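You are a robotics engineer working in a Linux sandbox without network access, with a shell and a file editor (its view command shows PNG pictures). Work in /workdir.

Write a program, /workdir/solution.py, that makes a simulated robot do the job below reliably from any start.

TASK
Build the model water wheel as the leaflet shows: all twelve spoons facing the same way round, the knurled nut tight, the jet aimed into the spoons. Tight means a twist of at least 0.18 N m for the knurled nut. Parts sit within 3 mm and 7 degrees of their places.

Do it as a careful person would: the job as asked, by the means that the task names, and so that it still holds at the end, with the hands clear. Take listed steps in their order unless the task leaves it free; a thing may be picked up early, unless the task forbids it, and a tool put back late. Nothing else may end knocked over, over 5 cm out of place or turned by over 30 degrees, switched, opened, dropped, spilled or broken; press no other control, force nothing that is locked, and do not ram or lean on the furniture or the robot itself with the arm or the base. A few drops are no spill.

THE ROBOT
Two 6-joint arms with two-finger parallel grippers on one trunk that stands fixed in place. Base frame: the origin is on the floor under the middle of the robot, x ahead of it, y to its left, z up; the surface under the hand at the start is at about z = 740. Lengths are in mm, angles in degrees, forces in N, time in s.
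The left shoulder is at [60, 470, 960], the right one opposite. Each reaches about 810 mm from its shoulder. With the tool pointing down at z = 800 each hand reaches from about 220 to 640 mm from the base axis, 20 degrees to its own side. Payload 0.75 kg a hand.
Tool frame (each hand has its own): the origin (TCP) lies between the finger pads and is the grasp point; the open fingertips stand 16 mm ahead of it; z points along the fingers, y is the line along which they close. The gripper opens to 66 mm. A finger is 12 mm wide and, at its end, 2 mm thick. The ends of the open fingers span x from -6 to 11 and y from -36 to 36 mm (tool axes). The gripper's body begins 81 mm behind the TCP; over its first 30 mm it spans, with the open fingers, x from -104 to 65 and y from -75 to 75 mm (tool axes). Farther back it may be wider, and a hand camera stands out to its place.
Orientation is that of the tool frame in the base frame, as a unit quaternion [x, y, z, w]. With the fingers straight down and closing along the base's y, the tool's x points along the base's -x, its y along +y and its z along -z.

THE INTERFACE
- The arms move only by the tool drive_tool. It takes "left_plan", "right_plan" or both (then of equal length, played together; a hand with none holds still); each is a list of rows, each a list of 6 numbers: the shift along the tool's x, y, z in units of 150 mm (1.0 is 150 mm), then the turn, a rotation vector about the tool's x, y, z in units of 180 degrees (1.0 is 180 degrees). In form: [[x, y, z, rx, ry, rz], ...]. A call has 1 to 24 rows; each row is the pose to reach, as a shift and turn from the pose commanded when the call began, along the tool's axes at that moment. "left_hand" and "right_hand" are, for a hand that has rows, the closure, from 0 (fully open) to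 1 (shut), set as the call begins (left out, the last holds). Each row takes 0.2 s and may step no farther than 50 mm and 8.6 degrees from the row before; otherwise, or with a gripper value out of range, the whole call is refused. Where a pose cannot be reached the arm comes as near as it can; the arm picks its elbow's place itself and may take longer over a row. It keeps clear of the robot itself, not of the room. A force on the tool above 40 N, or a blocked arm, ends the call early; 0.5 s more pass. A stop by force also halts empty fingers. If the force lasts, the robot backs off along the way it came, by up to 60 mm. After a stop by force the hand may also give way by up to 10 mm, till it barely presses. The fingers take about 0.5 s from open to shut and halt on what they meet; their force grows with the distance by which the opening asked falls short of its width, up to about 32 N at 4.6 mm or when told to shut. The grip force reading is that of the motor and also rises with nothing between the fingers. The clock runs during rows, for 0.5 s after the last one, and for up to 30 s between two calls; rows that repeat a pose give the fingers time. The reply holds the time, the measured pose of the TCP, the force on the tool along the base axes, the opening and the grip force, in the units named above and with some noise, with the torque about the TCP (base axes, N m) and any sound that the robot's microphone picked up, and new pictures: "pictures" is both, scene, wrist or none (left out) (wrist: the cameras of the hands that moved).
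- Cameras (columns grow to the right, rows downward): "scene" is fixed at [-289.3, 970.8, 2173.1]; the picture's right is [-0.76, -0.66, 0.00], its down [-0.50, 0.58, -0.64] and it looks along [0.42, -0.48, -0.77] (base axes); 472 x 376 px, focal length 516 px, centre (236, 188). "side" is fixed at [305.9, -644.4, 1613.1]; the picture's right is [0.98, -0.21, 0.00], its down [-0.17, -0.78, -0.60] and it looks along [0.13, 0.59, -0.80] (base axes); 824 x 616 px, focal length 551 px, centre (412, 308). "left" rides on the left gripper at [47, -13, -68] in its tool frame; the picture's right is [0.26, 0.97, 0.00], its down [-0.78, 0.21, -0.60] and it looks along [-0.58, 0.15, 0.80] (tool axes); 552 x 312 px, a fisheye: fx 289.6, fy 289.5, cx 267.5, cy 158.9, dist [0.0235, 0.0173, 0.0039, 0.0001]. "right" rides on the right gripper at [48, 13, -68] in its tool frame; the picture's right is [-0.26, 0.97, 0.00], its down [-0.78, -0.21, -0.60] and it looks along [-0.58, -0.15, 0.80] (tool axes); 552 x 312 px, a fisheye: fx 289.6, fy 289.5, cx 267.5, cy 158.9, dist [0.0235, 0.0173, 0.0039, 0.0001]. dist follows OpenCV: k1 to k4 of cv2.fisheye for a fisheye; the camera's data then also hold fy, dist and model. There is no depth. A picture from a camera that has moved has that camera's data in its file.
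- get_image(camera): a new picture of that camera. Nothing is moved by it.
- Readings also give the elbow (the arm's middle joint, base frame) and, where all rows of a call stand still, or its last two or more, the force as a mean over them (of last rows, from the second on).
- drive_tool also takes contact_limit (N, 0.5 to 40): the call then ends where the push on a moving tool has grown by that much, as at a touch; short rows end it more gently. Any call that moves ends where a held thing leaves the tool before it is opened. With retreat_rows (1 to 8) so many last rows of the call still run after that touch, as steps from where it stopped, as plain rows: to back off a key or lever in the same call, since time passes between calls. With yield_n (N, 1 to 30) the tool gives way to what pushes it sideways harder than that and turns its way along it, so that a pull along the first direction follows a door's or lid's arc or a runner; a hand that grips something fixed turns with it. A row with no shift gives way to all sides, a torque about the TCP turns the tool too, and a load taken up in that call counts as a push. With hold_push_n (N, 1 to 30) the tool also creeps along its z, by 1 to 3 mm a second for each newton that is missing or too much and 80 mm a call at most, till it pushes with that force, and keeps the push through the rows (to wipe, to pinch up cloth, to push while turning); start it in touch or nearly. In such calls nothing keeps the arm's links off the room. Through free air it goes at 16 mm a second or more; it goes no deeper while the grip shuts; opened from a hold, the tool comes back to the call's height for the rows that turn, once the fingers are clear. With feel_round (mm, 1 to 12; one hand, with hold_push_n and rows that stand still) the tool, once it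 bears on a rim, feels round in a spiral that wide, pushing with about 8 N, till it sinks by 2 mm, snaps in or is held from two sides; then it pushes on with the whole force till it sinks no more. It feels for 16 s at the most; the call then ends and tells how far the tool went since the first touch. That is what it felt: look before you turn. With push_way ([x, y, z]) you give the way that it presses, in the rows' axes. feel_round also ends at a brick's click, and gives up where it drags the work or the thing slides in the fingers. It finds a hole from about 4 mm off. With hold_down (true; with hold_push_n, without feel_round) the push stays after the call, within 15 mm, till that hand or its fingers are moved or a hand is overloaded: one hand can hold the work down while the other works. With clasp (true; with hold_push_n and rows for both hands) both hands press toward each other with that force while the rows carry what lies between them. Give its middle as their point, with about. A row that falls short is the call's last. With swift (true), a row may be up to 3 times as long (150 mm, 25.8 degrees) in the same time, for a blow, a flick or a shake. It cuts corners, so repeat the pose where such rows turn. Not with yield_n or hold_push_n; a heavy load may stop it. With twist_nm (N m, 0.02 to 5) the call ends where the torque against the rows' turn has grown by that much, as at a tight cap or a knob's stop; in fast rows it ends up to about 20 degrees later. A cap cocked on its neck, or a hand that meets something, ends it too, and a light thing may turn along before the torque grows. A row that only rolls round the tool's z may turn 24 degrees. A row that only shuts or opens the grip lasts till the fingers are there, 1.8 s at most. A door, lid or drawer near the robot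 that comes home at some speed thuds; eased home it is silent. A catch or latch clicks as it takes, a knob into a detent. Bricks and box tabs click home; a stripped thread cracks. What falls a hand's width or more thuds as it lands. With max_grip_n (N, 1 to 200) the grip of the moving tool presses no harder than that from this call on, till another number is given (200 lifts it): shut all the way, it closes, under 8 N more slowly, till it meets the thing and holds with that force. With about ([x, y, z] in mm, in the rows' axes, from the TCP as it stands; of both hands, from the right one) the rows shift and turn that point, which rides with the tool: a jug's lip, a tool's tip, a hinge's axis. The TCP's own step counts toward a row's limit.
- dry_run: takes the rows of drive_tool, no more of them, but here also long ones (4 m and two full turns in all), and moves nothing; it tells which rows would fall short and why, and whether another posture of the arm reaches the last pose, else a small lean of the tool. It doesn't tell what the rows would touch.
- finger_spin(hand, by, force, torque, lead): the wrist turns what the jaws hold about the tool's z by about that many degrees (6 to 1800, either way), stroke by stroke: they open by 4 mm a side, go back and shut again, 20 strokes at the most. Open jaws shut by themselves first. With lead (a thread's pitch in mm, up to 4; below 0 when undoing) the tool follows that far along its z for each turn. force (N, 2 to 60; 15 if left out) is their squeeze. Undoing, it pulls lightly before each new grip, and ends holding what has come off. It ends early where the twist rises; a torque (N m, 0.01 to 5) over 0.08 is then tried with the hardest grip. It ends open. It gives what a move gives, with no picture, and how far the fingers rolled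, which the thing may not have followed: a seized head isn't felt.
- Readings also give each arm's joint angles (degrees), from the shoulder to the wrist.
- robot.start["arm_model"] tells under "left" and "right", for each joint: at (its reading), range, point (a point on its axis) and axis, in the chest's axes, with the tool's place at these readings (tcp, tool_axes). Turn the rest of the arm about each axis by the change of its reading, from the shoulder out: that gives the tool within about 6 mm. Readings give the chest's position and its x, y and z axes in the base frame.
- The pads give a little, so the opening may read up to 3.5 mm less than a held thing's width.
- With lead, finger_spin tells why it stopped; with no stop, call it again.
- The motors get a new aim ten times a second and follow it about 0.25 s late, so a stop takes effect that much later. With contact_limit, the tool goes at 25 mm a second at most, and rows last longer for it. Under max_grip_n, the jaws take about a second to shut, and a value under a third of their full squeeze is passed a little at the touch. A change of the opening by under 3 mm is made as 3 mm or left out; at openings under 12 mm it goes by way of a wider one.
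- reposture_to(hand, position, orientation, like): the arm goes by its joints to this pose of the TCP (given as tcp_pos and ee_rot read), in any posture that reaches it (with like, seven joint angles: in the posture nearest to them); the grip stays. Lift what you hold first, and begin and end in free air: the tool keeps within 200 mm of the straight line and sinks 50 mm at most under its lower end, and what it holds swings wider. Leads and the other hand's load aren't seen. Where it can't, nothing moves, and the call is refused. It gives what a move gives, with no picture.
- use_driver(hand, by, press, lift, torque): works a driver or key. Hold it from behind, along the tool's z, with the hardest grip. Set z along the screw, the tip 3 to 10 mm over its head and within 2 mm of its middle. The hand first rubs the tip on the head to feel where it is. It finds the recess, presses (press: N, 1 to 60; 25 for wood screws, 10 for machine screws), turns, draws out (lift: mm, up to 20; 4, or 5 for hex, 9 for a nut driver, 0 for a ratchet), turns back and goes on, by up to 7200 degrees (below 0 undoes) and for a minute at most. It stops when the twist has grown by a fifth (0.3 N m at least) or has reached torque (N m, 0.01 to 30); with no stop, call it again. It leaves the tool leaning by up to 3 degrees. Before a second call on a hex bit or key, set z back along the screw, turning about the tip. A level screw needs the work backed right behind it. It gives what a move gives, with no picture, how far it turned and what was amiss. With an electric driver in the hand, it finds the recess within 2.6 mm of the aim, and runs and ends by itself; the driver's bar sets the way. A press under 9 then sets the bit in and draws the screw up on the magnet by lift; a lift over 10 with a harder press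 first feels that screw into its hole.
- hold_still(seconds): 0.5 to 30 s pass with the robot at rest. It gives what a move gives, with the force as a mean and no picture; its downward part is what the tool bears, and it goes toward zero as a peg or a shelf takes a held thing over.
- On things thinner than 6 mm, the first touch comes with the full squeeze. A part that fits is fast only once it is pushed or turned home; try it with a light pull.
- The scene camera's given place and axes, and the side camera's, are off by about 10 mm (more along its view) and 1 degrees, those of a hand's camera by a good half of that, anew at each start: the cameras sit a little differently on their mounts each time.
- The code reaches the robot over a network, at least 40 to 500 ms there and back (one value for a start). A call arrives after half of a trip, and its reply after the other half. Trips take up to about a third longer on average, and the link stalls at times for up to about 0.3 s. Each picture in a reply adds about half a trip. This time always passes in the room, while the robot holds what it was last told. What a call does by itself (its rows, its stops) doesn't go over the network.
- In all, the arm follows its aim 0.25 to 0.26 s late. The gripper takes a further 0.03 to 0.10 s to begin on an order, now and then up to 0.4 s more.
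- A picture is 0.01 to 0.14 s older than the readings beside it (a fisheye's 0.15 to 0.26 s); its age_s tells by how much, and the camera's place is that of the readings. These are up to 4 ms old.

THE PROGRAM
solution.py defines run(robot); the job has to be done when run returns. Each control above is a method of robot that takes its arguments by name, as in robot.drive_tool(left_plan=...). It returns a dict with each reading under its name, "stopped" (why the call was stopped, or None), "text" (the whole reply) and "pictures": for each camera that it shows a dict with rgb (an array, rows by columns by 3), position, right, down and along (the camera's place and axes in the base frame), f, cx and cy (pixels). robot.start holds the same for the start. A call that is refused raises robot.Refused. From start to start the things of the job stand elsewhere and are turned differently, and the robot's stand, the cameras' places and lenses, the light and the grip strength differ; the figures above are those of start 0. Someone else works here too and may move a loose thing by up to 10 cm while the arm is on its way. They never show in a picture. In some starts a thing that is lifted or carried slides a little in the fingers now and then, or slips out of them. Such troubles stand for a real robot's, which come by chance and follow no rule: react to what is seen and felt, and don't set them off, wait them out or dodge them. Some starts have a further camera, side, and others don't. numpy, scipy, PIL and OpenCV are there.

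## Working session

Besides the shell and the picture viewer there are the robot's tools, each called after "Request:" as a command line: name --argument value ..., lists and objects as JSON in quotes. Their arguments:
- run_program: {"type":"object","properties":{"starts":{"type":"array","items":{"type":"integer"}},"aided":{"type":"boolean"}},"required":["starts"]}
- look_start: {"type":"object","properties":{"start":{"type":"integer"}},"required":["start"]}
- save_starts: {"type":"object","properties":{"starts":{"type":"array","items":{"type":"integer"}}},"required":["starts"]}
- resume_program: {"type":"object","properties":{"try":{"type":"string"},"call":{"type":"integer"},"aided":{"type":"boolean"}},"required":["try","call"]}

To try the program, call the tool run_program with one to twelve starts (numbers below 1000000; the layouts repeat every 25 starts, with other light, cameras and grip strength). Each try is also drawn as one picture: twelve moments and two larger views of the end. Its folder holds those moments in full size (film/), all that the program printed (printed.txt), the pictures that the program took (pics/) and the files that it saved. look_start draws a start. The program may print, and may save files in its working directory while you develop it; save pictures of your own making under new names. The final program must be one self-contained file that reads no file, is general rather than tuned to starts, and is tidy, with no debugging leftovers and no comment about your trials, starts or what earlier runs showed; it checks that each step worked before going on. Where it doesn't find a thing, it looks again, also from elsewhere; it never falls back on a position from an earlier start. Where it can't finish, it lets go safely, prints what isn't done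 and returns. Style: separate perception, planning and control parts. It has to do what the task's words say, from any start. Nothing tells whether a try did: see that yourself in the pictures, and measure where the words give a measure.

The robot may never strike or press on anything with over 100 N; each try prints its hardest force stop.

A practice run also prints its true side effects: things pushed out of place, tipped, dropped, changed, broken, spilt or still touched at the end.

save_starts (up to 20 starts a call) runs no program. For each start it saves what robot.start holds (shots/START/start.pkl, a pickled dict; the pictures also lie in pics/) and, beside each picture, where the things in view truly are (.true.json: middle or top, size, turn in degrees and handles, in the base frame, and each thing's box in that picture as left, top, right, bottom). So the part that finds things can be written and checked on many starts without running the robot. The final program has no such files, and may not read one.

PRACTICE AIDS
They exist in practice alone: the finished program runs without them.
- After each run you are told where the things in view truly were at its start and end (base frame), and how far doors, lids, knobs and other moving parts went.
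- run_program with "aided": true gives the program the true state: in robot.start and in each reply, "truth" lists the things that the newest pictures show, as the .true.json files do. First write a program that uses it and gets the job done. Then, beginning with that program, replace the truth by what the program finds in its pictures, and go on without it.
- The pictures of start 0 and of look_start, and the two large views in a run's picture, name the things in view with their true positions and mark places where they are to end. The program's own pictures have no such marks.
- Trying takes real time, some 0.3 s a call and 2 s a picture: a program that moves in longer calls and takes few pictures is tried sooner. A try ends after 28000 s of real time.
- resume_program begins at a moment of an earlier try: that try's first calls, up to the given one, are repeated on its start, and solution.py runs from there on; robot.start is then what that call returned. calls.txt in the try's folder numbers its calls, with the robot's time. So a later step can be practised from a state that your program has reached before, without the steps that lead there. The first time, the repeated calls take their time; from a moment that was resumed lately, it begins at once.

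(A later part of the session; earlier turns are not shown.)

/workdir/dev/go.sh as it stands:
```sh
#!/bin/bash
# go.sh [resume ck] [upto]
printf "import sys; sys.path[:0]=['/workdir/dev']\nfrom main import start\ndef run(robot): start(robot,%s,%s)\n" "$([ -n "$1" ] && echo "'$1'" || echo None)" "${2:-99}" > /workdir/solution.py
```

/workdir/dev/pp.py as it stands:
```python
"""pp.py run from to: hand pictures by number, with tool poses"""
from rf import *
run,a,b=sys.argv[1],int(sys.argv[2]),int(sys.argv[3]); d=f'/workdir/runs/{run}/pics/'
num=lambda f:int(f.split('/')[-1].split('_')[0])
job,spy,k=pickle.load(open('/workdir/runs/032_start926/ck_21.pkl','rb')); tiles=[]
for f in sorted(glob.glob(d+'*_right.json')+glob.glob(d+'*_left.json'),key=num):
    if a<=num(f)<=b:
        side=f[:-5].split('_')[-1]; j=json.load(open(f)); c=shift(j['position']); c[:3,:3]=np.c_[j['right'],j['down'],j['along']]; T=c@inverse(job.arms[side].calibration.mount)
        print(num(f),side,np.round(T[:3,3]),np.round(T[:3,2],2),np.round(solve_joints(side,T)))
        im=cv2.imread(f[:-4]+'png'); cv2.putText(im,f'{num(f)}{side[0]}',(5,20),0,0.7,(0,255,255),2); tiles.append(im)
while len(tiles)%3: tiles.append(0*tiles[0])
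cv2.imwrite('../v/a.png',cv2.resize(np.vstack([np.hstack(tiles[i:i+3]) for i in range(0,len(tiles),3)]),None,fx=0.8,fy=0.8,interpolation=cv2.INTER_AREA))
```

View /workdir/v/a.png

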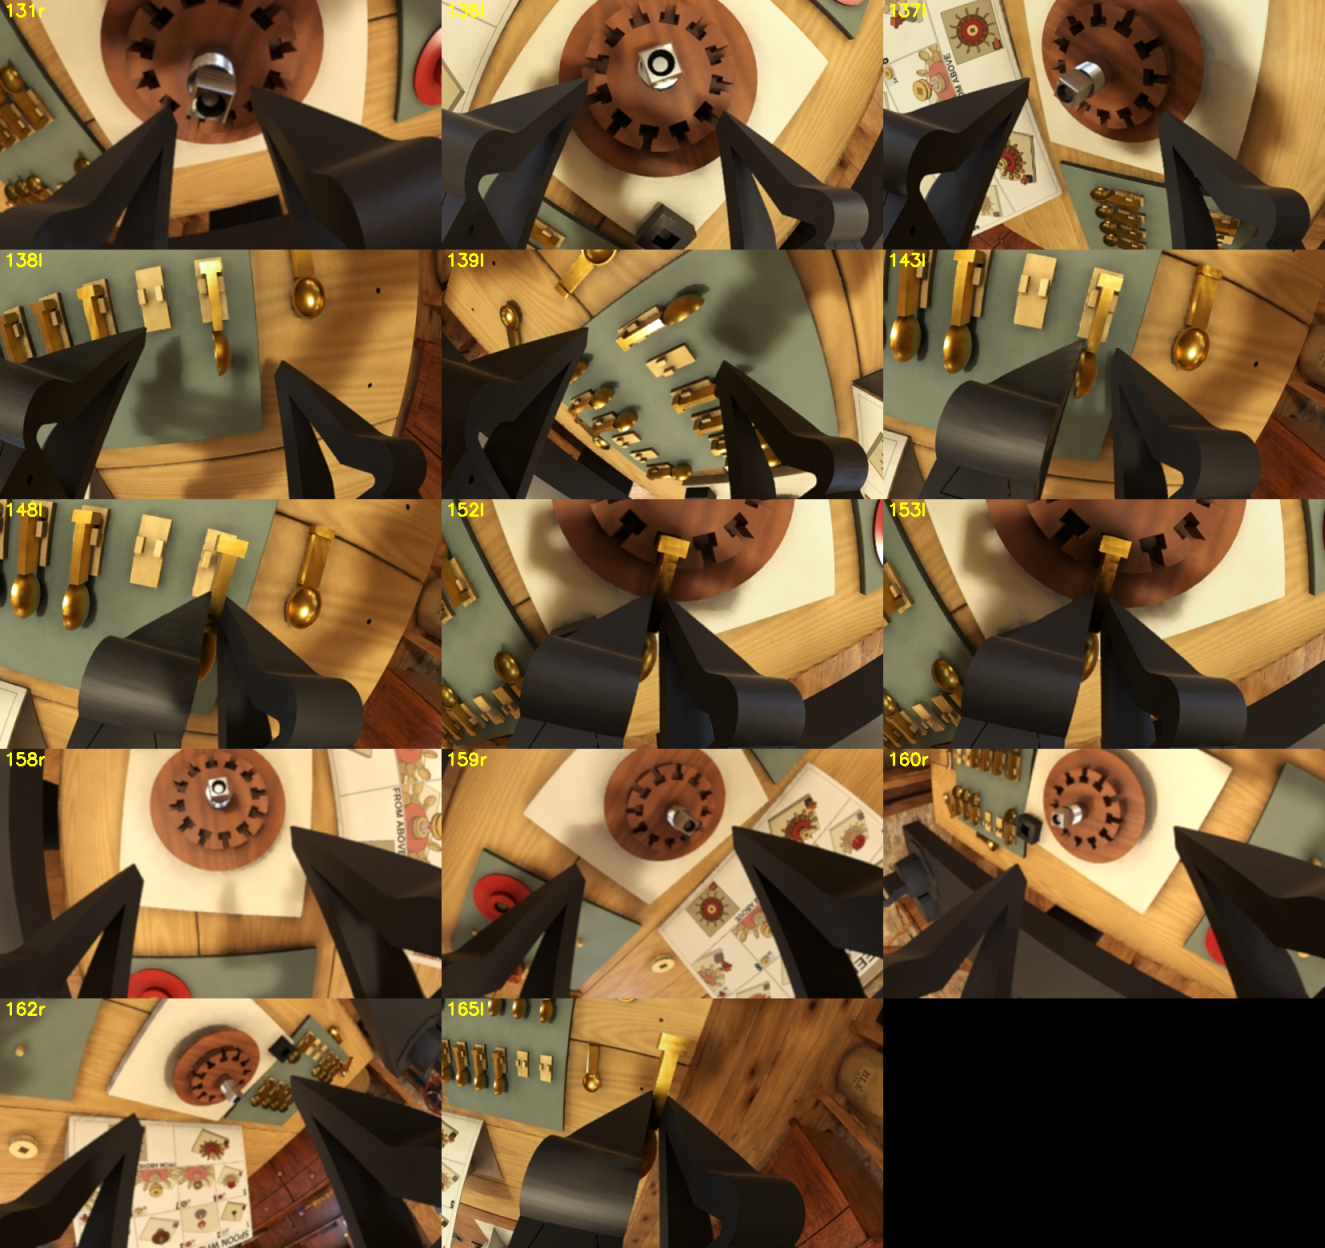

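```bash
cd /workdir/dev; export OMP_NUM_THREADS=1 OPENBLAS_NUM_THREADS=1; python3 pp.py 034_start108 166 999 | tr -d '[]' | awk '$3>330 && $3<480 && $4>-130 && $4<0 && $5<840 {printf "%s%s(%d,%d,%d) ", $1,substr($2,1,1),$3,$4,$5}'; cd ..; python3 - <<'EOF'
import cv2,glob,numpy as np
fs=sorted(glob.glob('/workdir/runs/034_start108/film/*.png')); t=[]
for f in fs:
    im=cv2.imread(f); h,w=im.shape[:2]; im=cv2.resize(im[h//4:3*h//4,w//4:3*w//4],(400,320)); cv2.putText(im,f.split('/')[-1],(5,20),0,0.6,(0,255,255),2); t.append(im)
cv2.imwrite('/workdir/v/a.png',np.vstack([np.hstack(t[i:i+4]) for i in range(0,12,4)]))
EOF
```

```text
214l(349,-32,834) 215l(349,-32,825) 221l(344,-29,835) 277l(351,-30,830) 279l(351,-32,824) 285l(345,-29,835) 322l(357,-20,834) 323l(357,-21,825) 330l(351,-17,837) 342l(345,-57,835) 344l(347,-57,828) 350l(333,-56,835) 411l(345,-39,833) 412l(346,-39,823) 418l(341,-36,837) 509r(344,-75,835) 510r(346,-74,825) 516r(340,-74,837) 546r(354,-37,836) 547r(355,-35,824) 553r(350,-30,837) 622r(479,-114,832) 
```

View /workdir/v/a.png

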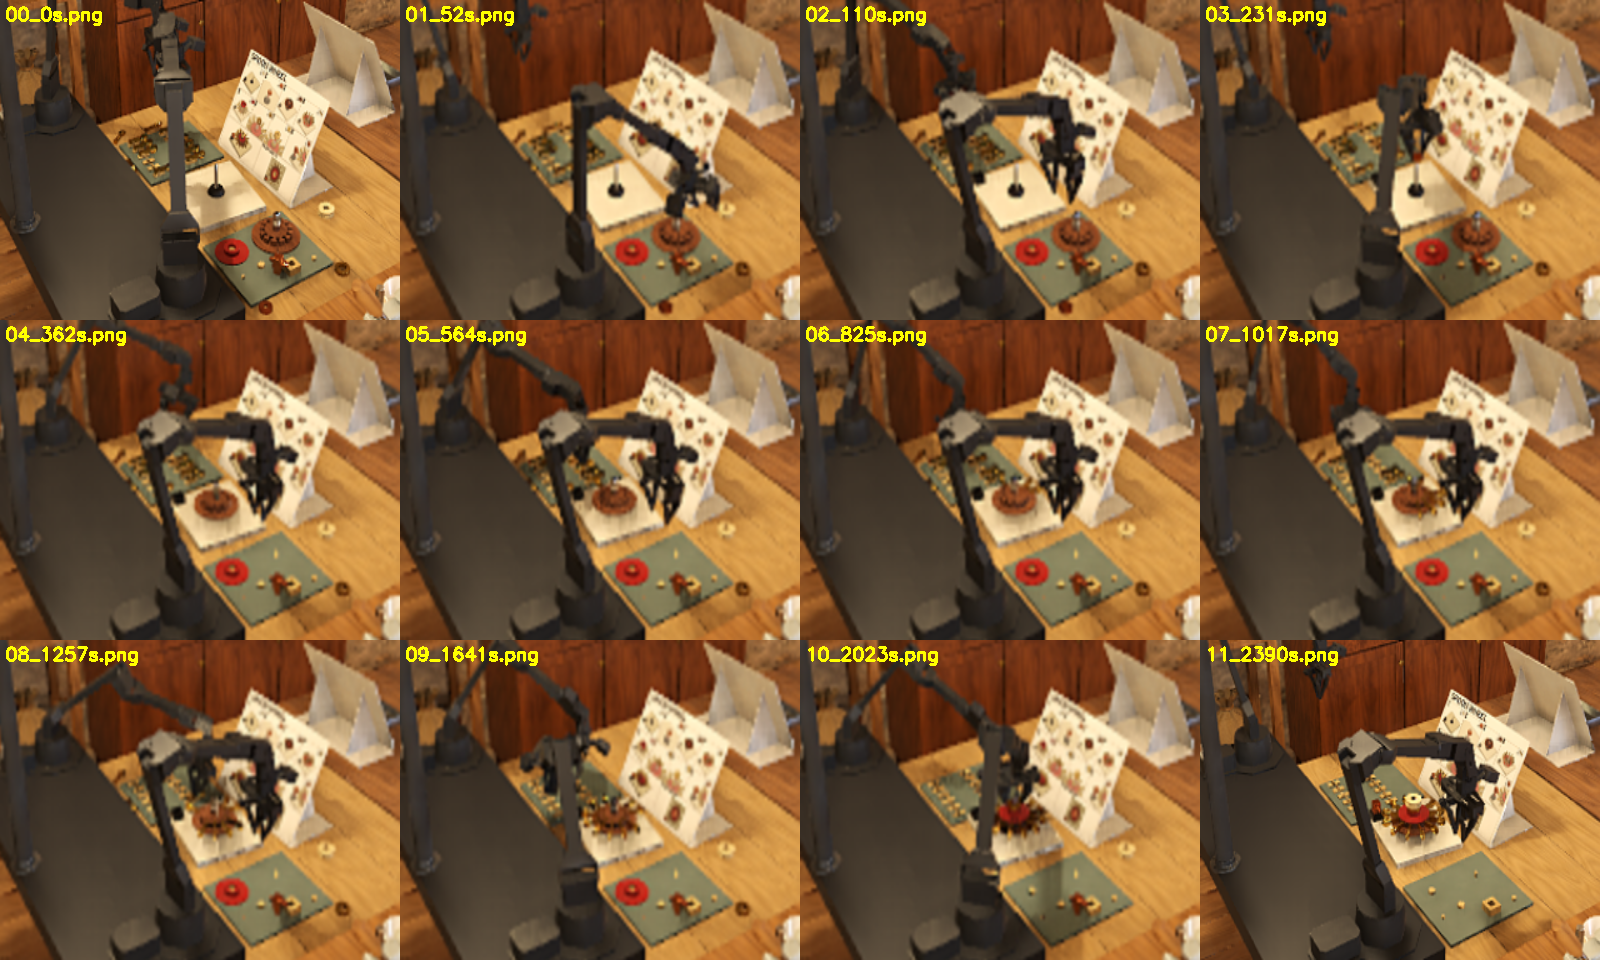

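```bash
cd /workdir; awk 'length>120' src/*.py; cd dev; export OMP_NUM_THREADS=1 OPENBLAS_NUM_THREADS=1; (python3 dry.py 0 1 2 3 4 5 6 7 8 9 11 12 > /tmp/dryA.txt 2>&1 &) ; python3 dry.py 13 14 15 16 17 18 19 20 21 22 23 > /tmp/dryB.txt 2>&1; sleep 45; cat /tmp/dryA.txt /tmp/dryB.txt | sed -E 's/! drag l[^;]*/drag/g'
```

```text
0 51s calls 799 rows 7330 pics 218 turns 3 drag
1 49s calls 809 rows 7738 pics 218 turns 6 drag
2 17s calls 687 rows 6517 pics 194 turns 4 drag
3 27s calls 722 rows 6877 pics 200 turns 3 drag
4 38s calls 720 rows 6796 pics 198 turns 3 
5 34s calls 736 rows 6856 pics 206 turns 4 drag
6 30s calls 695 rows 6504 pics 197 turns 4 !TILT cover 28
7 25s calls 680 rows 6563 pics 193 turns 3 drag
8 28s calls 693 rows 6715 pics 195 turns 5 drag
9 40s calls 689 rows 6379 pics 195 turns 2 drag
11 29s calls 694 rows 6490 pics 196 turns 2 drag
12 31s calls 702 rows 6551 pics 195 turns 3 
13 36s calls 727 rows 6863 pics 200 turns 4 
14 32s calls 742 rows 6807 pics 210 turns 4 drag; drag
15 50s calls 711 rows 6603 pics 199 turns 4 
16 57s calls 794 rows 7368 pics 215 turns 4 ! draw [-39.5  14.4   0. ] [-39.1  14.2   0. ]
17 39s calls 730 rows 6794 pics 206 turns 3 drag; drag
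18 28s calls 730 rows 6887 pics 204 turns 5 drag
19 38s calls 773 rows 7205 pics 213 turns 3 drag; drag
20 44s calls 755 rows 6967 pics 204 turns 3 
21 34s calls 733 rows 6847 pics 207 turns 3 drag; drag; drag
22 30s calls 782 rows 7204 pics 211 turns 2 ! draw [-39.5 -14.4   0. ] [-39.1 -14.3   0. ]; drag
23 20s calls 672 rows 6271 pics 188 turns 2 
```

```bash
cd /workdir; cp -r src src_035; bash dev/go.sh; cat solution.py
```

```text
import sys; sys.path[:0]=['/workdir/dev']
from main import start
def run(robot): start(robot,None,99)
```

Request:
run_program --starts '[126,112,113,114,115,116,117,118,119,120,121,122]'

```text
start 126: the program ran to its end; ended at 2701 s after 962 calls; force stops 0; side effects: none; picture: runs/035_start126/film.png
truly, at the start (base frame, mm): wheel stand middle [520.0, -23.0, 793.0], turned 90.0 degrees; brass spoon middle [524.0, 409.0, 746.0], turned 12.0 degrees; brass spoon middle [422.0, 320.0, 764.0], turned 0.0 degrees; brass spoon middle [422.0, 280.0, 764.0], turned 0.0 degrees; brass spoon middle [422.0, 240.0, 764.0], turned 0.0 degrees; brass spoon middle [397.0, 398.0, 750.0], turned -176.0 degrees; brass spoon middle [442.0, 182.0, 756.0], turned 2.0 degrees; brass spoon middle [612.0, 385.0, 758.0], turned 80.0 degrees; brass spoon middle [552.0, 320.0, 764.0], turned 0.0 degrees; brass spoon middle [460.0, 432.0, 746.0], turned -92.0 degrees; brass spoon middle [342.0, 158.0, 746.0], turned 92.0 degrees; brass spoon middle [326.0, 281.0, 746.0], turned 123.0 degrees; brass spoon middle [547.0, 222.0, 758.0], turned 1.0 degrees; thrust washer middle [476.0, -421.0, 754.0], turned 9.0 degrees; wooden hub middle [570.0, -295.0, 784.0], turned -90.0 degrees; cover plate middle [417.0, -278.0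, 758.0], turned -90.0 degrees
truly, at the end (base frame, mm): wheel stand middle [519.0, -23.0, 793.0], turned 90.0 degrees; brass spoon middle [520.0, 51.0, 796.0], turned 91.0 degrees; brass spoon middle [481.0, -84.0, 796.0], turned -121.0 degrees; brass spoon middle [455.0, -57.0, 796.0], turned -152.0 degrees; brass spoon middle [446.0, -21.0, 796.0], turned 178.0 degrees; brass spoon middle [517.0, -95.0, 796.0], turned -92.0 degrees; brass spoon middle [581.0, -60.0, 796.0], turned -32.0 degrees; brass spoon middle [557.0, 40.0, 796.0], turned 58.0 degrees; brass spoon middle [554.0, -86.0, 796.0], turned -62.0 degrees; brass spoon middle [583.0, 12.0, 796.0], turned 28.0 degrees; brass spoon middle [485.0, 42.0, 796.0], turned 118.0 degrees; brass spoon middle [592.0, -25.0, 796.0], turned -2.0 degrees; brass spoon middle [457.0, 16.0, 796.0], turned 148.0 degrees; thrust washer middle [520.0, -23.0, 778.0], turned 103.0 degrees; wooden hub middle [519.0, -22.0, 816.0], turned -2.0 degrees; cover plate middle [520.0, -22.0, 812.0], turned -20.0 degrees
fit the washer: the right arm was stopped: stopped in row 11 (right hand): the held thing left the tool; the commanded pose is now the measured one
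fit the washer: the hands cannot get at the washer
fit the washer: the hands cannot get at the washer

start 112: the program ran to its end; ended at 2266 s after 800 calls; force stops 0; side effects: none; picture: runs/035_start112/film.png
truly, at the start (base frame, mm): wheel stand middle [420.0, 5.0, 793.0], turned -82.0 degrees; brass spoon middle [322.0, 410.0, 764.0], turned 0.0 degrees; brass spoon middle [322.0, 370.0, 764.0], turned 0.0 degrees; brass spoon middle [322.0, 330.0, 764.0], turned 0.0 degrees; brass spoon middle [322.0, 290.0, 764.0], turned 0.0 degrees; brass spoon middle [305.0, 193.0, 757.0], turned -4.0 degrees; brass spoon middle [322.0, 210.0, 764.0], turned 0.0 degrees; brass spoon middle [329.0, 444.0, 751.0], turned 155.0 degrees; brass spoon middle [452.0, 370.0, 764.0], turned 0.0 degrees; brass spoon middle [413.0, 441.0, 753.0], turned -133.0 degrees; brass spoon middle [540.0, 475.0, 746.0], turned -122.0 degrees; brass spoon middle [452.0, 250.0, 764.0], turned 0.0 degrees; brass spoon middle [411.0, 302.0, 758.0], turned -163.0 degrees; thrust washer middle [290.0, -328.0, 754.0], turned -90.0 degrees; wooden hub middle [470.0, -245.0, 784.0], turned -90.0 degrees; cover plate middle [317.0, -228.0, 758.0], turned -90.0 degrees
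truly, at the end (base frame, mm): wheel stand middle [419.0, 7.0, 793.0], turned -82.0 degrees; brass spoon middle [475.0, -40.0, 796.0], turned -41.0 degrees; brass spoon middle [488.0, 31.0, 796.0], turned 19.0 degrees; brass spoon middle [432.0, 79.0, 796.0], turned 80.0 degrees; brass spoon middle [445.0, -61.0, 796.0], turned -68.0 degrees; brass spoon middle [406.0, -65.0, 796.0], turned -101.0 degrees; brass spoon middle [491.0, -6.0, 796.0], turned -11.0 degrees; brass spoon middle [348.0, 20.0, 796.0], turned 169.0 degrees; brass spoon middle [372.0, -49.0, 796.0], turned -130.0 degrees; brass spoon middle [395.0, 76.0, 796.0], turned 110.0 degrees; brass spoon middle [364.0, 54.0, 796.0], turned 139.0 degrees; brass spoon middle [351.0, -18.0, 796.0], turned -160.0 degrees; brass spoon middle [466.0, 63.0, 796.0], turned 50.0 degrees; thrust washer middle [419.0, 7.0, 778.0], turned 103.0 degrees; wooden hub middle [419.0, 7.0, 816.0], turned 19.0 degrees; cover plate middle [419.0, 7.0, 812.0], turned 153.0 degrees
fit the pulley: the pulley is not where it was

start 113: the program ran to its end; ended at 2686 s after 998 calls; force stops 0; side effects: none; picture: runs/035_start113/film.png
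truly, at the start (base frame, mm): wheel stand middle [508.0, 14.0, 793.0], turned -95.0 degrees; brass spoon middle [345.0, 301.0, 748.0], turned -91.0 degrees; brass spoon middle [406.0, 444.0, 751.0], turned 141.0 degrees; brass spoon middle [389.0, 380.0, 764.0], turned 29.0 degrees; brass spoon middle [422.0, 290.0, 764.0], turned 0.0 degrees; brass spoon middle [422.0, 250.0, 764.0], turned 0.0 degrees; brass spoon middle [422.0, 210.0, 764.0], turned 0.0 degrees; brass spoon middle [489.0, 442.0, 753.0], turned -70.0 degrees; brass spoon middle [552.0, 370.0, 764.0], turned 0.0 degrees; brass spoon middle [552.0, 330.0, 764.0], turned 0.0 degrees; brass spoon middle [552.0, 290.0, 764.0], turned 0.0 degrees; brass spoon middle [600.0, 433.0, 753.0], turned 95.0 degrees; brass spoon middle [552.0, 210.0, 764.0], turned 0.0 degrees; thrust washer middle [358.0, -339.0, 754.0], turned 142.0 degrees; wooden hub middle [563.0, -252.0, 784.0], turned -90.0 degrees; cover plate middle [410.0, -235.0, 758.0], turned -90.0 degrees
truly, at the end (base frame, mm): wheel stand middle [509.0, 14.0, 793.0], turned -95.0 degrees; brass spoon middle [509.0, 88.0, 796.0], turned 89.0 degrees; brass spoon middle [436.0, 16.0, 796.0], turned 179.0 degrees; brass spoon middle [472.0, -48.0, 796.0], turned -120.0 degrees; brass spoon middle [572.0, -23.0, 796.0], turned -31.0 degrees; brass spoon middle [446.0, 52.0, 796.0], turned 149.0 degrees; brass spoon middle [572.0, 51.0, 796.0], turned 30.0 degrees; brass spoon middle [473.0, 78.0, 796.0], turned 119.0 degrees; brass spoon middle [546.0, 77.0, 796.0], turned 59.0 degrees; brass spoon middle [582.0, 14.0, 796.0], turned -1.0 degrees; brass spoon middle [509.0, -58.0, 796.0], turned -90.0 degrees; brass spoon middle [445.0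, -21.0, 796.0], turned -151.0 degrees; brass spoon middle [545.0, -49.0, 796.0], turned -60.0 degrees; thrust washer middle [509.0, 14.0, 778.0], turned -35.0 degrees; wooden hub middle [509.0, 15.0, 816.0], turned 120.0 degrees; cover plate middle [509.0, 15.0, 812.0], turned -167.0 degrees
fit spoon 1: the left arm was stopped: stopped in row 9 (left hand): the held thing left the tool; the commanded pose is now the measured one
fit spoon 2: the spoon is not where it was
fit spoon 3: the hub is not where it was
fit spoon 4: the spoon is not in its place
fit spoon 9: the left hand did not get hold
fit spoon 9: the spoon is not where it was
fit the nozzle: the right arm was stopped: stopped in row 3 (right hand): the held thing left the tool; the commanded pose is now the measured one

start 114: the program ran to its end; ended at 2305 s after 817 calls; force stops 0; side effects: none; picture: runs/035_start114/film.png
truly, at the start (base frame, mm): wheel stand middle [468.0, -23.0, 793.0], turned -89.0 degrees; brass spoon middle [576.0, 393.0, 752.0], turned 123.0 degrees; brass spoon middle [317.0, 393.0, 752.0], turned 162.0 degrees; brass spoon middle [292.0, 310.0, 746.0], turned 92.0 degrees; brass spoon middle [296.0, 123.0, 756.0], turned -110.0 degrees; brass spoon middle [372.0, 200.0, 764.0], turned 0.0 degrees; brass spoon middle [372.0, 160.0, 764.0], turned 0.0 degrees; brass spoon middle [436.0, 340.0, 756.0], turned -62.0 degrees; brass spoon middle [476.0, 424.0, 745.0], turned -54.0 degrees; brass spoon middle [502.0, 280.0, 764.0], turned 0.0 degrees; brass spoon middle [391.0, 311.0, 756.0], turned -87.0 degrees; brass spoon middle [418.0, 222.0, 756.0], turned 96.0 degrees; brass spoon middle [502.0, 160.0, 764.0], turned 0.0 degrees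; thrust washer middle [296.0, -458.0, 752.0], turned -173.0 degrees; wooden hub middle [508.0, -278.0, 784.0], turned -88.0 degrees; cover plate middle [355.0, -266.0, 758.0], turned -88.0 degrees
truly, at the end (base frame, mm): wheel stand middle [468.0, -23.0, 793.0], turned -89.0 degrees; brass spoon middle [403.0, 11.0, 796.0], turned 151.0 degrees; brass spoon middle [462.0, 50.0, 796.0], turned 96.0 degrees; brass spoon middle [472.0, -95.0, 796.0], turned -88.0 degrees; brass spoon middle [435.0, -88.0, 796.0], turned -118.0 degrees; brass spoon middle [533.0, -56.0, 796.0], turned -28.0 degrees; brass spoon middle [529.0, 17.0, 796.0], turned 31.0 degrees; brass spoon middle [501.0, 42.0, 796.0], turned 61.0 degrees; brass spoon middle [428.0, 39.0, 796.0], turned 121.0 degrees; brass spoon middle [508.0, -83.0, 796.0], turned -57.0 degrees; brass spoon middle [395.0, -26.0, 796.0], turned -179.0 degrees; brass spoon middle [406.0, -62.0, 796.0], turned -148.0 degrees; brass spoon middle [540.0, -19.0, 796.0], turned 1.0 degrees; thrust washer middle [468.0, -23.0, 778.0], turned 55.0 degrees; wooden hub middle [467.0, -23.0, 816.0], turned 153.0 degrees; cover plate middle [467.0, -23.0, 812.0], turned 88.0 degrees
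fit spoon 7: the spoon is not where it was
fit spoon 11: the spoon is not where it was
fit spoon 12: the left arm was stopped: stopped in row 6 (left hand): the held thing left the tool; the commanded pose is now the measured one
fit the nut: the right arm was stopped: stopped in row 5 (right hand): the held thing left the tool; the commanded pose is now the measured one

start 115: the program ran to its end; ended at 2233 s after 791 calls; force stops 0; side effects: none; picture: runs/035_start115/film.png
truly, at the start (base frame, mm): wheel stand middle [473.0, -45.0, 793.0], turned -91.0 degrees; brass spoon middle [372.0, 360.0, 764.0], turned 0.0 degrees; brass spoon middle [372.0, 320.0, 764.0], turned 0.0 degrees; brass spoon middle [453.0, 407.0, 745.0], turned -173.0 degrees; brass spoon middle [302.0, 217.0, 754.0], turned -101.0 degrees; brass spoon middle [372.0, 200.0, 764.0], turned 0.0 degrees; brass spoon middle [372.0, 160.0, 764.0], turned 0.0 degrees; brass spoon middle [425.0, 266.0, 756.0], turned -60.0 degrees; brass spoon middle [508.0, 288.0, 759.0], turned 156.0 degrees; brass spoon middle [531.0, 423.0, 745.0], turned 39.0 degrees; brass spoon middle [502.0, 240.0, 764.0], turned 0.0 degrees; brass spoon middle [502.0, 200.0, 764.0], turned 0.0 degrees; brass spoon middle [418.0, 109.0, 746.0], turned -164.0 degrees; thrust washer middle [517.0, -494.0, 744.0], turned 176.0 degrees; wooden hub middle [520.0, -295.0, 784.0], turned -90.0 degrees; cover plate middle [367.0, -278.0, 758.0], turned -90.0 degrees
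truly, at the end (base frame, mm): wheel stand middle [472.0, -44.0, 793.0], turned -91.0 degrees; brass spoon middle [523.0, 8.0, 796.0], turned 45.0 degrees; brass spoon middle [542.0, -63.0, 796.0], turned -15.0 degrees; brass spoon middle [422.0, -97.0, 796.0], turned -134.0 degrees; brass spoon middle [454.0, -115.0, 796.0], turned -105.0 degrees; brass spoon middle [524.0, -95.0, 796.0], turned -45.0 degrees; brass spoon middle [542.0, -24.0, 796.0], turned 15.0 degrees; brass spoon middle [420.0, 7.0, 796.0], turned 135.0 degrees; brass spoon middle [492.0, -114.0, 796.0], turned -75.0 degrees; brass spoon middle [402.0, -64.0, 796.0], turned -165.0 degrees; brass spoon middle [453.0, 26.0, 796.0], turned 105.0 degrees; brass spoon middle [489.0, 27.0, 796.0], turned 77.0 degrees; brass spoon middle [402.0, -26.0, 796.0], turned 165.0 degrees; wooden hub middle [472.0, -44.0, 816.0], turned 135.0 degrees; cover plate middle [473.0, -44.0, 812.0], turned 26.0 degrees; belt pulley middle [472.0, -44.0, 842.0], turned 135.0 degrees
fit spoon 8: the spoon has slid in the hand

start 116: the program ran to its end; ended at 3022 s after 1005 calls; force stops 0; side effects: none; picture: runs/035_start116/film.png
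truly, at the start (base frame, mm): wheel stand middle [473.0, -74.0, 793.0], turned -179.0 degrees; brass spoon middle [324.0, 433.0, 746.0], turned -95.0 degrees; brass spoon middle [391.0, 429.0, 746.0], turned 49.0 degrees; brass spoon middle [415.0, 250.0, 756.0], turned 88.0 degrees; brass spoon middle [340.0, 212.0, 761.0], turned -168.0 degrees; brass spoon middle [412.0, 113.0, 746.0], turned -169.0 degrees; brass spoon middle [294.0, 409.0, 746.0], turned -98.0 degrees; brass spoon middle [512.0, 394.0, 757.0], turned 111.0 degrees; brass spoon middle [545.0, 383.0, 753.0], turned 91.0 degrees; brass spoon middle [502.0, 280.0, 764.0], turned 0.0 degrees; brass spoon middle [502.0, 240.0, 764.0], turned 0.0 degrees; brass spoon middle [502.0, 200.0, 764.0], turned 0.0 degrees; brass spoon middle [316.0, 136.0, 753.0], turned -88.0 degrees; thrust washer middle [374.0, -408.0, 754.0], turned 0.0 degrees; wooden hub middle [518.0, -304.0, 784.0], turned -91.0 degrees; cover plate middle [365.0, -285.0, 758.0], turned -91.0 degrees
truly, at the end (base frame, mm): wheel stand middle [432.0, -59.0, 793.0], turned -177.0 degrees; brass spoon middle [413.0, 11.0, 796.0], turned 106.0 degrees; brass spoon middle [503.0, -41.0, 796.0], turned 14.0 degrees; brass spoon middle [484.0, -8.0, 796.0], turned 45.0 degrees; brass spoon middle [362.0, -78.0, 796.0], turned -164.0 degrees; brass spoon middle [362.0, -40.0, 796.0], turned 166.0 degrees; brass spoon middle [381.0, -8.0, 796.0], turned 136.0 degrees; brass spoon middle [451.0, -130.0, 796.0], turned -75.0 degrees; brass spoon middle [381.0, -111.0, 796.0], turned -134.0 degrees; brass spoon middle [413.0, -130.0, 796.0], turned -104.0 degrees; brass spoon middle [484.0, -111.0, 796.0], turned -45.0 degrees; brass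 spoon middle [503.0, -78.0, 796.0], turned -15.0 degrees; brass spoon middle [451.0, 12.0, 796.0], turned 77.0 degrees; thrust washer middle [432.0, -59.0, 778.0], turned 113.0 degrees; wooden hub middle [432.0, -59.0, 816.0], turned 134.0 degrees; cover plate middle [432.0, -59.0, 812.0], turned 43.0 degrees
fit spoon 9: the spoon has slid in the hand
fit spoon 9: the right arm cannot reach that
fit spoon 9: the right arm cannot reach that
fit spoon 9: the right arm cannot reach that
fit spoon 9: the right arm cannot reach that
fit spoon 11: the spoon is not where it was
tighten the nut: the right arm was stopped: stopped in row 7 (right hand): the held thing left the tool; the commanded pose is now the measured one

start 117: the program ran to its end; ended at 2308 s after 844 calls; force stops 0; side effects: none; picture: runs/035_start117/film.png
truly, at the start (base frame, mm): wheel stand middle [465.0, 10.0, 793.0], turned -90.0 degrees; brass spoon middle [289.0, 438.0, 745.0], turned -86.0 degrees; brass spoon middle [315.0, 361.0, 756.0], turned 96.0 degrees; brass spoon middle [376.0, 420.0, 758.0], turned 142.0 degrees; brass spoon middle [382.0, 330.0, 759.0], turned 49.0 degrees; brass spoon middle [372.0, 250.0, 764.0], turned 0.0 degrees; brass spoon middle [299.0, 187.0, 749.0], turned -80.0 degrees; brass spoon middle [465.0, 453.0, 746.0], turned 2.0 degrees; brass spoon middle [597.0, 438.0, 753.0], turned -19.0 degrees; brass spoon middle [502.0, 330.0, 764.0], turned 0.0 degrees; brass spoon middle [502.0, 290.0, 764.0], turned 0.0 degrees; brass spoon middle [403.0, 213.0, 761.0], turned 167.0 degrees; brass spoon middle [502.0, 210.0, 764.0], turned 0.0 degrees; thrust washer middle [322.0, -374.0, 754.0], turned -144.0 degrees; wooden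 hub middle [509.0, -231.0, 784.0], turned -92.0 degrees; cover plate middle [357.0, -209.0, 758.0], turned -92.0 degrees
truly, at the end (base frame, mm): wheel stand middle [465.0, 10.0, 793.0], turned -90.0 degrees; brass spoon middle [491.0, 79.0, 796.0], turned 69.0 degrees; brass spoon middle [534.0, -15.0, 796.0], turned -21.0 degrees; brass spoon middle [453.0, 82.0, 796.0], turned 100.0 degrees; brass spoon middle [522.0, 57.0, 796.0], turned 39.0 degrees; brass spoon middle [410.0, -36.0, 796.0], turned -141.0 degrees; brass spoon middle [394.0, -2.0, 796.0], turned -171.0 degrees; brass spoon middle [480.0, -61.0, 796.0], turned -78.0 degrees; brass spoon middle [537.0, 23.0, 796.0], turned 10.0 degrees; brass spoon middle [397.0, 35.0, 796.0], turned 159.0 degrees; brass spoon middle [419.0, 67.0, 796.0], turned 129.0 degrees; brass spoon middle [513.0, -45.0, 796.0], turned -51.0 degrees; brass spoon middle [441.0, -58.0, 796.0], turned -111.0 degrees; thrust washer middle [465.0, 10.0, 778.0], turned 91.0 degrees; wooden hub middle [466.0, 10.0, 816.0], turned 10.0 degrees; cover plate middle [466.0, 11.0, 812.0], turned 39.0 degrees
fit spoon 9: the spoon is not where it was

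start 118: the program ran to its end; ended at 2624 s after 868 calls; force stops 0; side effects: none; picture: runs/035_start118/film.png
truly, at the start (base frame, mm): wheel stand middle [515.0, -6.0, 793.0], turned -89.0 degrees; brass spoon middle [340.0, 307.0, 745.0], turned -90.0 degrees; brass spoon middle [422.0, 370.0, 764.0], turned 0.0 degrees; brass spoon middle [405.0, 487.0, 746.0], turned 47.0 degrees; brass spoon middle [422.0, 290.0, 764.0], turned 0.0 degrees; brass spoon middle [422.0, 250.0, 764.0], turned 0.0 degrees; brass spoon middle [422.0, 210.0, 764.0], turned 0.0 degrees; brass spoon middle [587.0, 408.0, 756.0], turned 163.0 degrees; brass spoon middle [341.0, 453.0, 746.0], turned -95.0 degrees; brass spoon middle [498.0, 338.0, 756.0], turned -88.0 degrees; brass spoon middle [489.0, 439.0, 753.0], turned 113.0 degrees; brass spoon middle [552.0, 250.0, 764.0], turned 0.0 degrees; brass spoon middle [552.0, 210.0, 764.0], turned 0.0 degrees; thrust washer middle [367.0, -388.0, 754.0], turned -16.0 degrees; wooden hub middle [570.0, -245.0, 784.0], turned -90.0 degrees; cover plate middle [417.0, -228.0, 758.0], turned -90.0 degrees
truly, at the end (base frame, mm): wheel stand middle [514.0, -6.0, 793.0], turned -89.0 degrees; brass spoon middle [441.0, -5.0, 796.0], turned 179.0 degrees; brass spoon middle [452.0, 32.0, 796.0], turned 148.0 degrees; brass spoon middle [513.0, -79.0, 796.0], turned -91.0 degrees; brass spoon middle [478.0, 58.0, 796.0], turned 118.0 degrees; brass spoon middle [551.0, 57.0, 796.0], turned 58.0 degrees; brass spoon middle [514.0, 67.0, 796.0], turned 91.0 degrees; brass spoon middle [577.0, 29.0, 796.0], turned 28.0 degrees; brass spoon middle [586.0, -7.0, 796.0], turned -1.0 degrees; brass spoon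 middle [576.0, -43.0, 796.0], turned -31.0 degrees; brass spoon middle [549.0, -70.0, 796.0], turned -61.0 degrees; brass spoon middle [450.0, -41.0, 796.0], turned -152.0 degrees; brass spoon middle [476.0, -68.0, 796.0], turned -122.0 degrees; thrust washer middle [514.0, -6.0, 778.0], turned 108.0 degrees; wooden hub middle [514.0, -6.0, 816.0], turned -91.0 degrees; cover plate middle [514.0, -6.0, 812.0], turned -18.0 degrees

start 119: the program ran to its end; ended at 2555 s after 928 calls; force stops 0; side effects: none; picture: runs/035_start119/film.png
truly, at the start (base frame, mm): wheel stand middle [506.0, -36.0, 793.0], turned -81.0 degrees; brass spoon middle [558.0, 440.0, 746.0], turned -6.0 degrees; brass spoon middle [422.0, 320.0, 764.0], turned 0.0 degrees; brass spoon middle [480.0, 273.0, 756.0], turned -24.0 degrees; brass spoon middle [347.0, 200.0, 750.0], turned -90.0 degrees; brass spoon middle [466.0, 422.0, 746.0], turned 42.0 degrees; brass spoon middle [388.0, 400.0, 752.0], turned -170.0 degrees; brass spoon middle [472.0, 206.0, 756.0], turned -143.0 degrees; brass spoon middle [552.0, 320.0, 764.0], turned 0.0 degrees; brass spoon middle [617.0, 394.0, 752.0], turned 85.0 degrees; brass spoon middle [343.0, 304.0, 746.0], turned 95.0 degrees; brass spoon middle [552.0, 200.0, 764.0], turned 0.0 degrees; brass spoon middle [552.0, 160.0, 764.0], turned 0.0 degrees; thrust washer middle [341.0, -490.0, 744.0], turned -3.0 degrees; wooden hub middle [570.0, -295.0, 784.0], turned -90.0 degrees; cover plate middle [417.0, -278.0, 758.0], turned -90.0 degrees
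truly, at the end (base frame, mm): wheel stand middle [505.0, -35.0, 793.0], turned -81.0 degrees; brass spoon middle [454.0, 17.0, 796.0], turned 134.0 degrees; brass spoon middle [524.0, -105.0, 796.0], turned -76.0 degrees; brass spoon middle [556.0, -87.0, 796.0], turned -46.0 degrees; brass spoon middle [435.0, -15.0, 796.0], turned 165.0 degrees; brass spoon middle [575.0, -55.0, 796.0], turned -17.0 degrees; brass spoon middle [487.0, 36.0, 796.0], turned 104.0 degrees; brass spoon middle [525.0, 36.0, 796.0], turned 74.0 degrees; brass spoon middle [454.0, -86.0, 796.0], turned -135.0 degrees; brass spoon middle [435.0, -53.0, 796.0], turned -166.0 degrees; brass spoon middle [486.0, -105.0, 796.0], turned -105.0 degrees; brass spoon middle [557.0, 16.0, 796.0], turned 44.0 degrees; brass spoon middle [576.0, -17.0, 796.0], turned 14.0 degrees; thrust washer middle [505.0, -35.0, 778.0], turned 124.0 degrees; wooden hub middle [505.0, -35.0, 816.0], turned 44.0 degrees; cover plate middle [505.0, -34.0, 812.0], turned -171.0 degrees
fit spoon 3: the spoon has slid in the hand
fit spoon 3: the right hand did not get hold
fit spoon 3: the spoon has slid in the hand

start 120: the program ran to its end; ended at 2513 s after 857 calls; force stops 0; side effects: none; picture: runs/035_start120/film.png
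truly, at the start (base frame, mm): wheel stand middle [460.0, 0.0, 793.0], turned -93.0 degrees; brass spoon middle [346.0, 471.0, 746.0], turned -144.0 degrees; brass spoon middle [406.0, 475.0, 746.0], turned 48.0 degrees; brass spoon middle [391.0, 388.0, 756.0], turned 70.0 degrees; brass spoon middle [394.0, 301.0, 761.0], turned 173.0 degrees; brass spoon middle [372.0, 250.0, 764.0], turned 0.0 degrees; brass spoon middle [285.0, 263.0, 745.0], turned -94.0 degrees; brass spoon middle [403.0, 187.0, 753.0], turned -91.0 degrees; brass spoon middle [299.0, 358.0, 752.0], turned -121.0 degrees; brass spoon middle [502.0, 330.0, 764.0], turned 0.0 degrees; brass spoon middle [502.0, 290.0, 764.0], turned 0.0 degrees; brass spoon middle [481.0, 457.0, 751.0], turned 92.0 degrees; brass spoon middle [502.0, 210.0, 764.0], turned 0.0 degrees; thrust washer middle [381.0, -353.0, 754.0], turned 2.0 degrees; wooden hub middle [518.0, -240.0, 784.0], turned -90.0 degrees; cover plate middle [365.0, -223.0, 758.0], turned -90.0 degrees
truly, at the end (base frame, mm): wheel stand middle [461.0, 1.0, 793.0], turned -93.0 degrees; brass spoon middle [396.0, 33.0, 796.0], turned 153.0 degrees; brass spoon middle [457.0, 73.0, 796.0], turned 93.0 degrees; brass spoon middle [522.0, 41.0, 796.0], turned 33.0 degrees; brass spoon middle [494.0, 66.0, 796.0], turned 63.0 degrees; brass spoon middle [501.0, -60.0, 796.0], turned -57.0 degrees; brass spoon middle [389.0, -4.0, 796.0], turned -177.0 degrees; brass spoon middle [421.0, 61.0, 796.0], turned 123.0 degrees; brass spoon middle [466.0, -72.0, 796.0], turned -87.0 degrees; brass spoon middle [428.0, -64.0, 796.0], turned -117.0 degrees; brass spoon middle [400.0, -40.0, 796.0], turned -147.0 degrees; brass spoon middle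 [527.0, -31.0, 796.0], turned -26.0 degrees; brass spoon middle [534.0, 5.0, 796.0], turned 4.0 degrees; thrust washer middle [461.0, 0.0, 778.0], turned 126.0 degrees; wooden hub middle [461.0, 1.0, 816.0], turned 123.0 degrees; cover plate middle [461.0, 1.0, 812.0], turned 32.0 degrees
fit spoon 12: the left arm was stopped: stopped in row 8 (left hand): the held thing left the tool; the commanded pose is now the measured one

start 121: the program ran to its end; ended at 2825 s after 985 calls; force stops 0; side effects: none; picture: runs/035_start121/film.png
truly, at the start (base frame, mm): wheel stand middle [491.0, -81.0, 793.0], turned -89.0 degrees; brass spoon middle [358.0, 387.0, 746.0], turned 65.0 degrees; brass spoon middle [391.0, 285.0, 758.0], turned 176.0 degrees; brass spoon middle [371.0, 230.0, 764.0], turned 0.0 degrees; brass spoon middle [371.0, 190.0, 764.0], turned 0.0 degrees; brass spoon middle [371.0, 150.0, 764.0], turned 0.0 degrees; brass spoon middle [322.0, 66.0, 746.0], turned -175.0 degrees; brass spoon middle [594.0, 360.0, 746.0], turned -163.0 degrees; brass spoon middle [501.0, 270.0, 764.0], turned 0.0 degrees; brass spoon middle [501.0, 230.0, 764.0], turned 0.0 degrees; brass spoon middle [299.0, 352.0, 748.0], turned 81.0 degrees; brass spoon middle [289.0, 151.0, 746.0], turned 101.0 degrees; brass spoon middle [417.0, 113.0, 756.0], turned 87.0 degrees; thrust washer middle [411.0, -525.0, 752.0], turned -23.0 degrees; wooden hub middle [520.0, -345.0, 784.0], turned -90.0 degrees; cover plate middle [367.0, -328.0, 758.0], turned -90.0 degrees
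truly, at the end (base frame, mm): wheel stand middle [487.0, -81.0, 793.0], turned -89.0 degrees; brass spoon middle [555.0, -56.0, 796.0], turned 20.0 degrees; brass spoon middle [498.0, -9.0, 796.0], turned 82.0 degrees; brass spoon middle [543.0, -128.0, 796.0], turned -40.0 degrees; brass spoon middle [475.0, -153.0, 796.0], turned -100.0 degrees; brass spoon middle [512.0, -150.0, 796.0], turned -70.0 degrees; brass spoon middle [462.0, -13.0, 796.0], turned 110.0 degrees; brass spoon middle [533.0, -25.0, 796.0], turned 50.0 degrees; brass spoon middle [419.0, -106.0, 796.0], turned -160.0 degrees; brass spoon middle [441.0, -137.0, 796.0], turned -130.0 degrees; brass spoon middle [431.0, -34.0, 796.0], turned 140.0 degrees; brass spoon middle [415.0, -69.0, 796.0], turned 170.0 degrees; brass spoon middle [558.0, -93.0, 796.0], turned -10.0 degrees; thrust washer middle [486.0, -81.0, 778.0], turned 133.0 degrees; wooden hub middle [487.0, -81.0, 816.0], turned 80.0 degrees; cover plate middle [487.0, -81.0, 812.0], turned 109.0 degrees
fit the nozzle: the right arm was stopped: stopped in row 11 (right hand): the held thing left the tool; the commanded pose is now the measured one

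start 122: the program ran to its end; ended at 2700 s after 931 calls; force stops 0; side effects: none; picture: runs/035_start122/film.png
truly, at the start (base frame, mm): wheel stand middle [523.0, -116.0, 793.0], turned 180.0 degrees; brass spoon middle [634.0, 352.0, 746.0], turned 6.0 degrees; brass spoon middle [422.0, 270.0, 764.0], turned 0.0 degrees; brass spoon middle [310.0, 203.0, 746.0], turned 112.0 degrees; brass spoon middle [422.0, 190.0, 764.0], turned 0.0 degrees; brass spoon middle [422.0, 150.0, 764.0], turned 0.0 degrees; brass spoon middle [511.0, 101.0, 759.0], turned -80.0 degrees; brass spoon middle [541.0, 356.0, 746.0], turned -7.0 degrees; brass spoon middle [552.0, 270.0, 764.0], turned 0.0 degrees; brass spoon middle [552.0, 230.0, 764.0], turned 0.0 degrees; brass spoon middle [555.0, 101.0, 764.0], turned -62.0 degrees; brass spoon middle [368.0, 380.0, 746.0], turned -82.0 degrees; brass spoon middle [430.0, 351.0, 751.0], turned 100.0 degrees; thrust washer middle [359.0, -422.0, 754.0], turned 146.0 degrees; wooden hub middle [570.0, -345.0, 784.0], turned -90.0 degrees; cover plate middle [417.0, -328.0, 758.0], turned -90.0 degrees
truly, at the end (base frame, mm): wheel stand middle [486.0, -132.0, 793.0], turned -179.0 degrees; brass spoon middle [539.0, -183.0, 796.0], turned -44.0 degrees; brass spoon middle [557.0, -148.0, 796.0], turned -12.0 degrees; brass spoon middle [434.0, -81.0, 796.0], turned 136.0 degrees; brass spoon middle [556.0, -112.0, 796.0], turned 15.0 degrees; brass spoon middle [537.0, -80.0, 796.0], turned 45.0 degrees; brass spoon middle [416.0, -114.0, 796.0], turned 166.0 degrees; brass spoon middle [416.0, -152.0, 796.0], turned -164.0 degrees; brass spoon middle [467.0, -61.0, 796.0], turned 105.0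 degrees; brass spoon middle [504.0, -61.0, 796.0], turned 75.0 degrees; brass spoon middle [506.0, -202.0, 796.0], turned -74.0 degrees; brass spoon middle [436.0, -184.0, 796.0], turned -134.0 degrees; brass spoon middle [469.0, -203.0, 796.0], turned -104.0 degrees; thrust washer middle [487.0, -132.0, 778.0], turned 137.0 degrees; wooden hub middle [486.0, -132.0, 816.0], turned 165.0 degrees; cover plate middle [487.0, -131.0, 812.0], turned 45.0 degrees
fit spoon 11: the spoon is not where it was
fit the nozzle: the nozzle has slid in the hand
fit the nozzle: the stand is not where it was
fit the nozzle: the stand is not where it was
```

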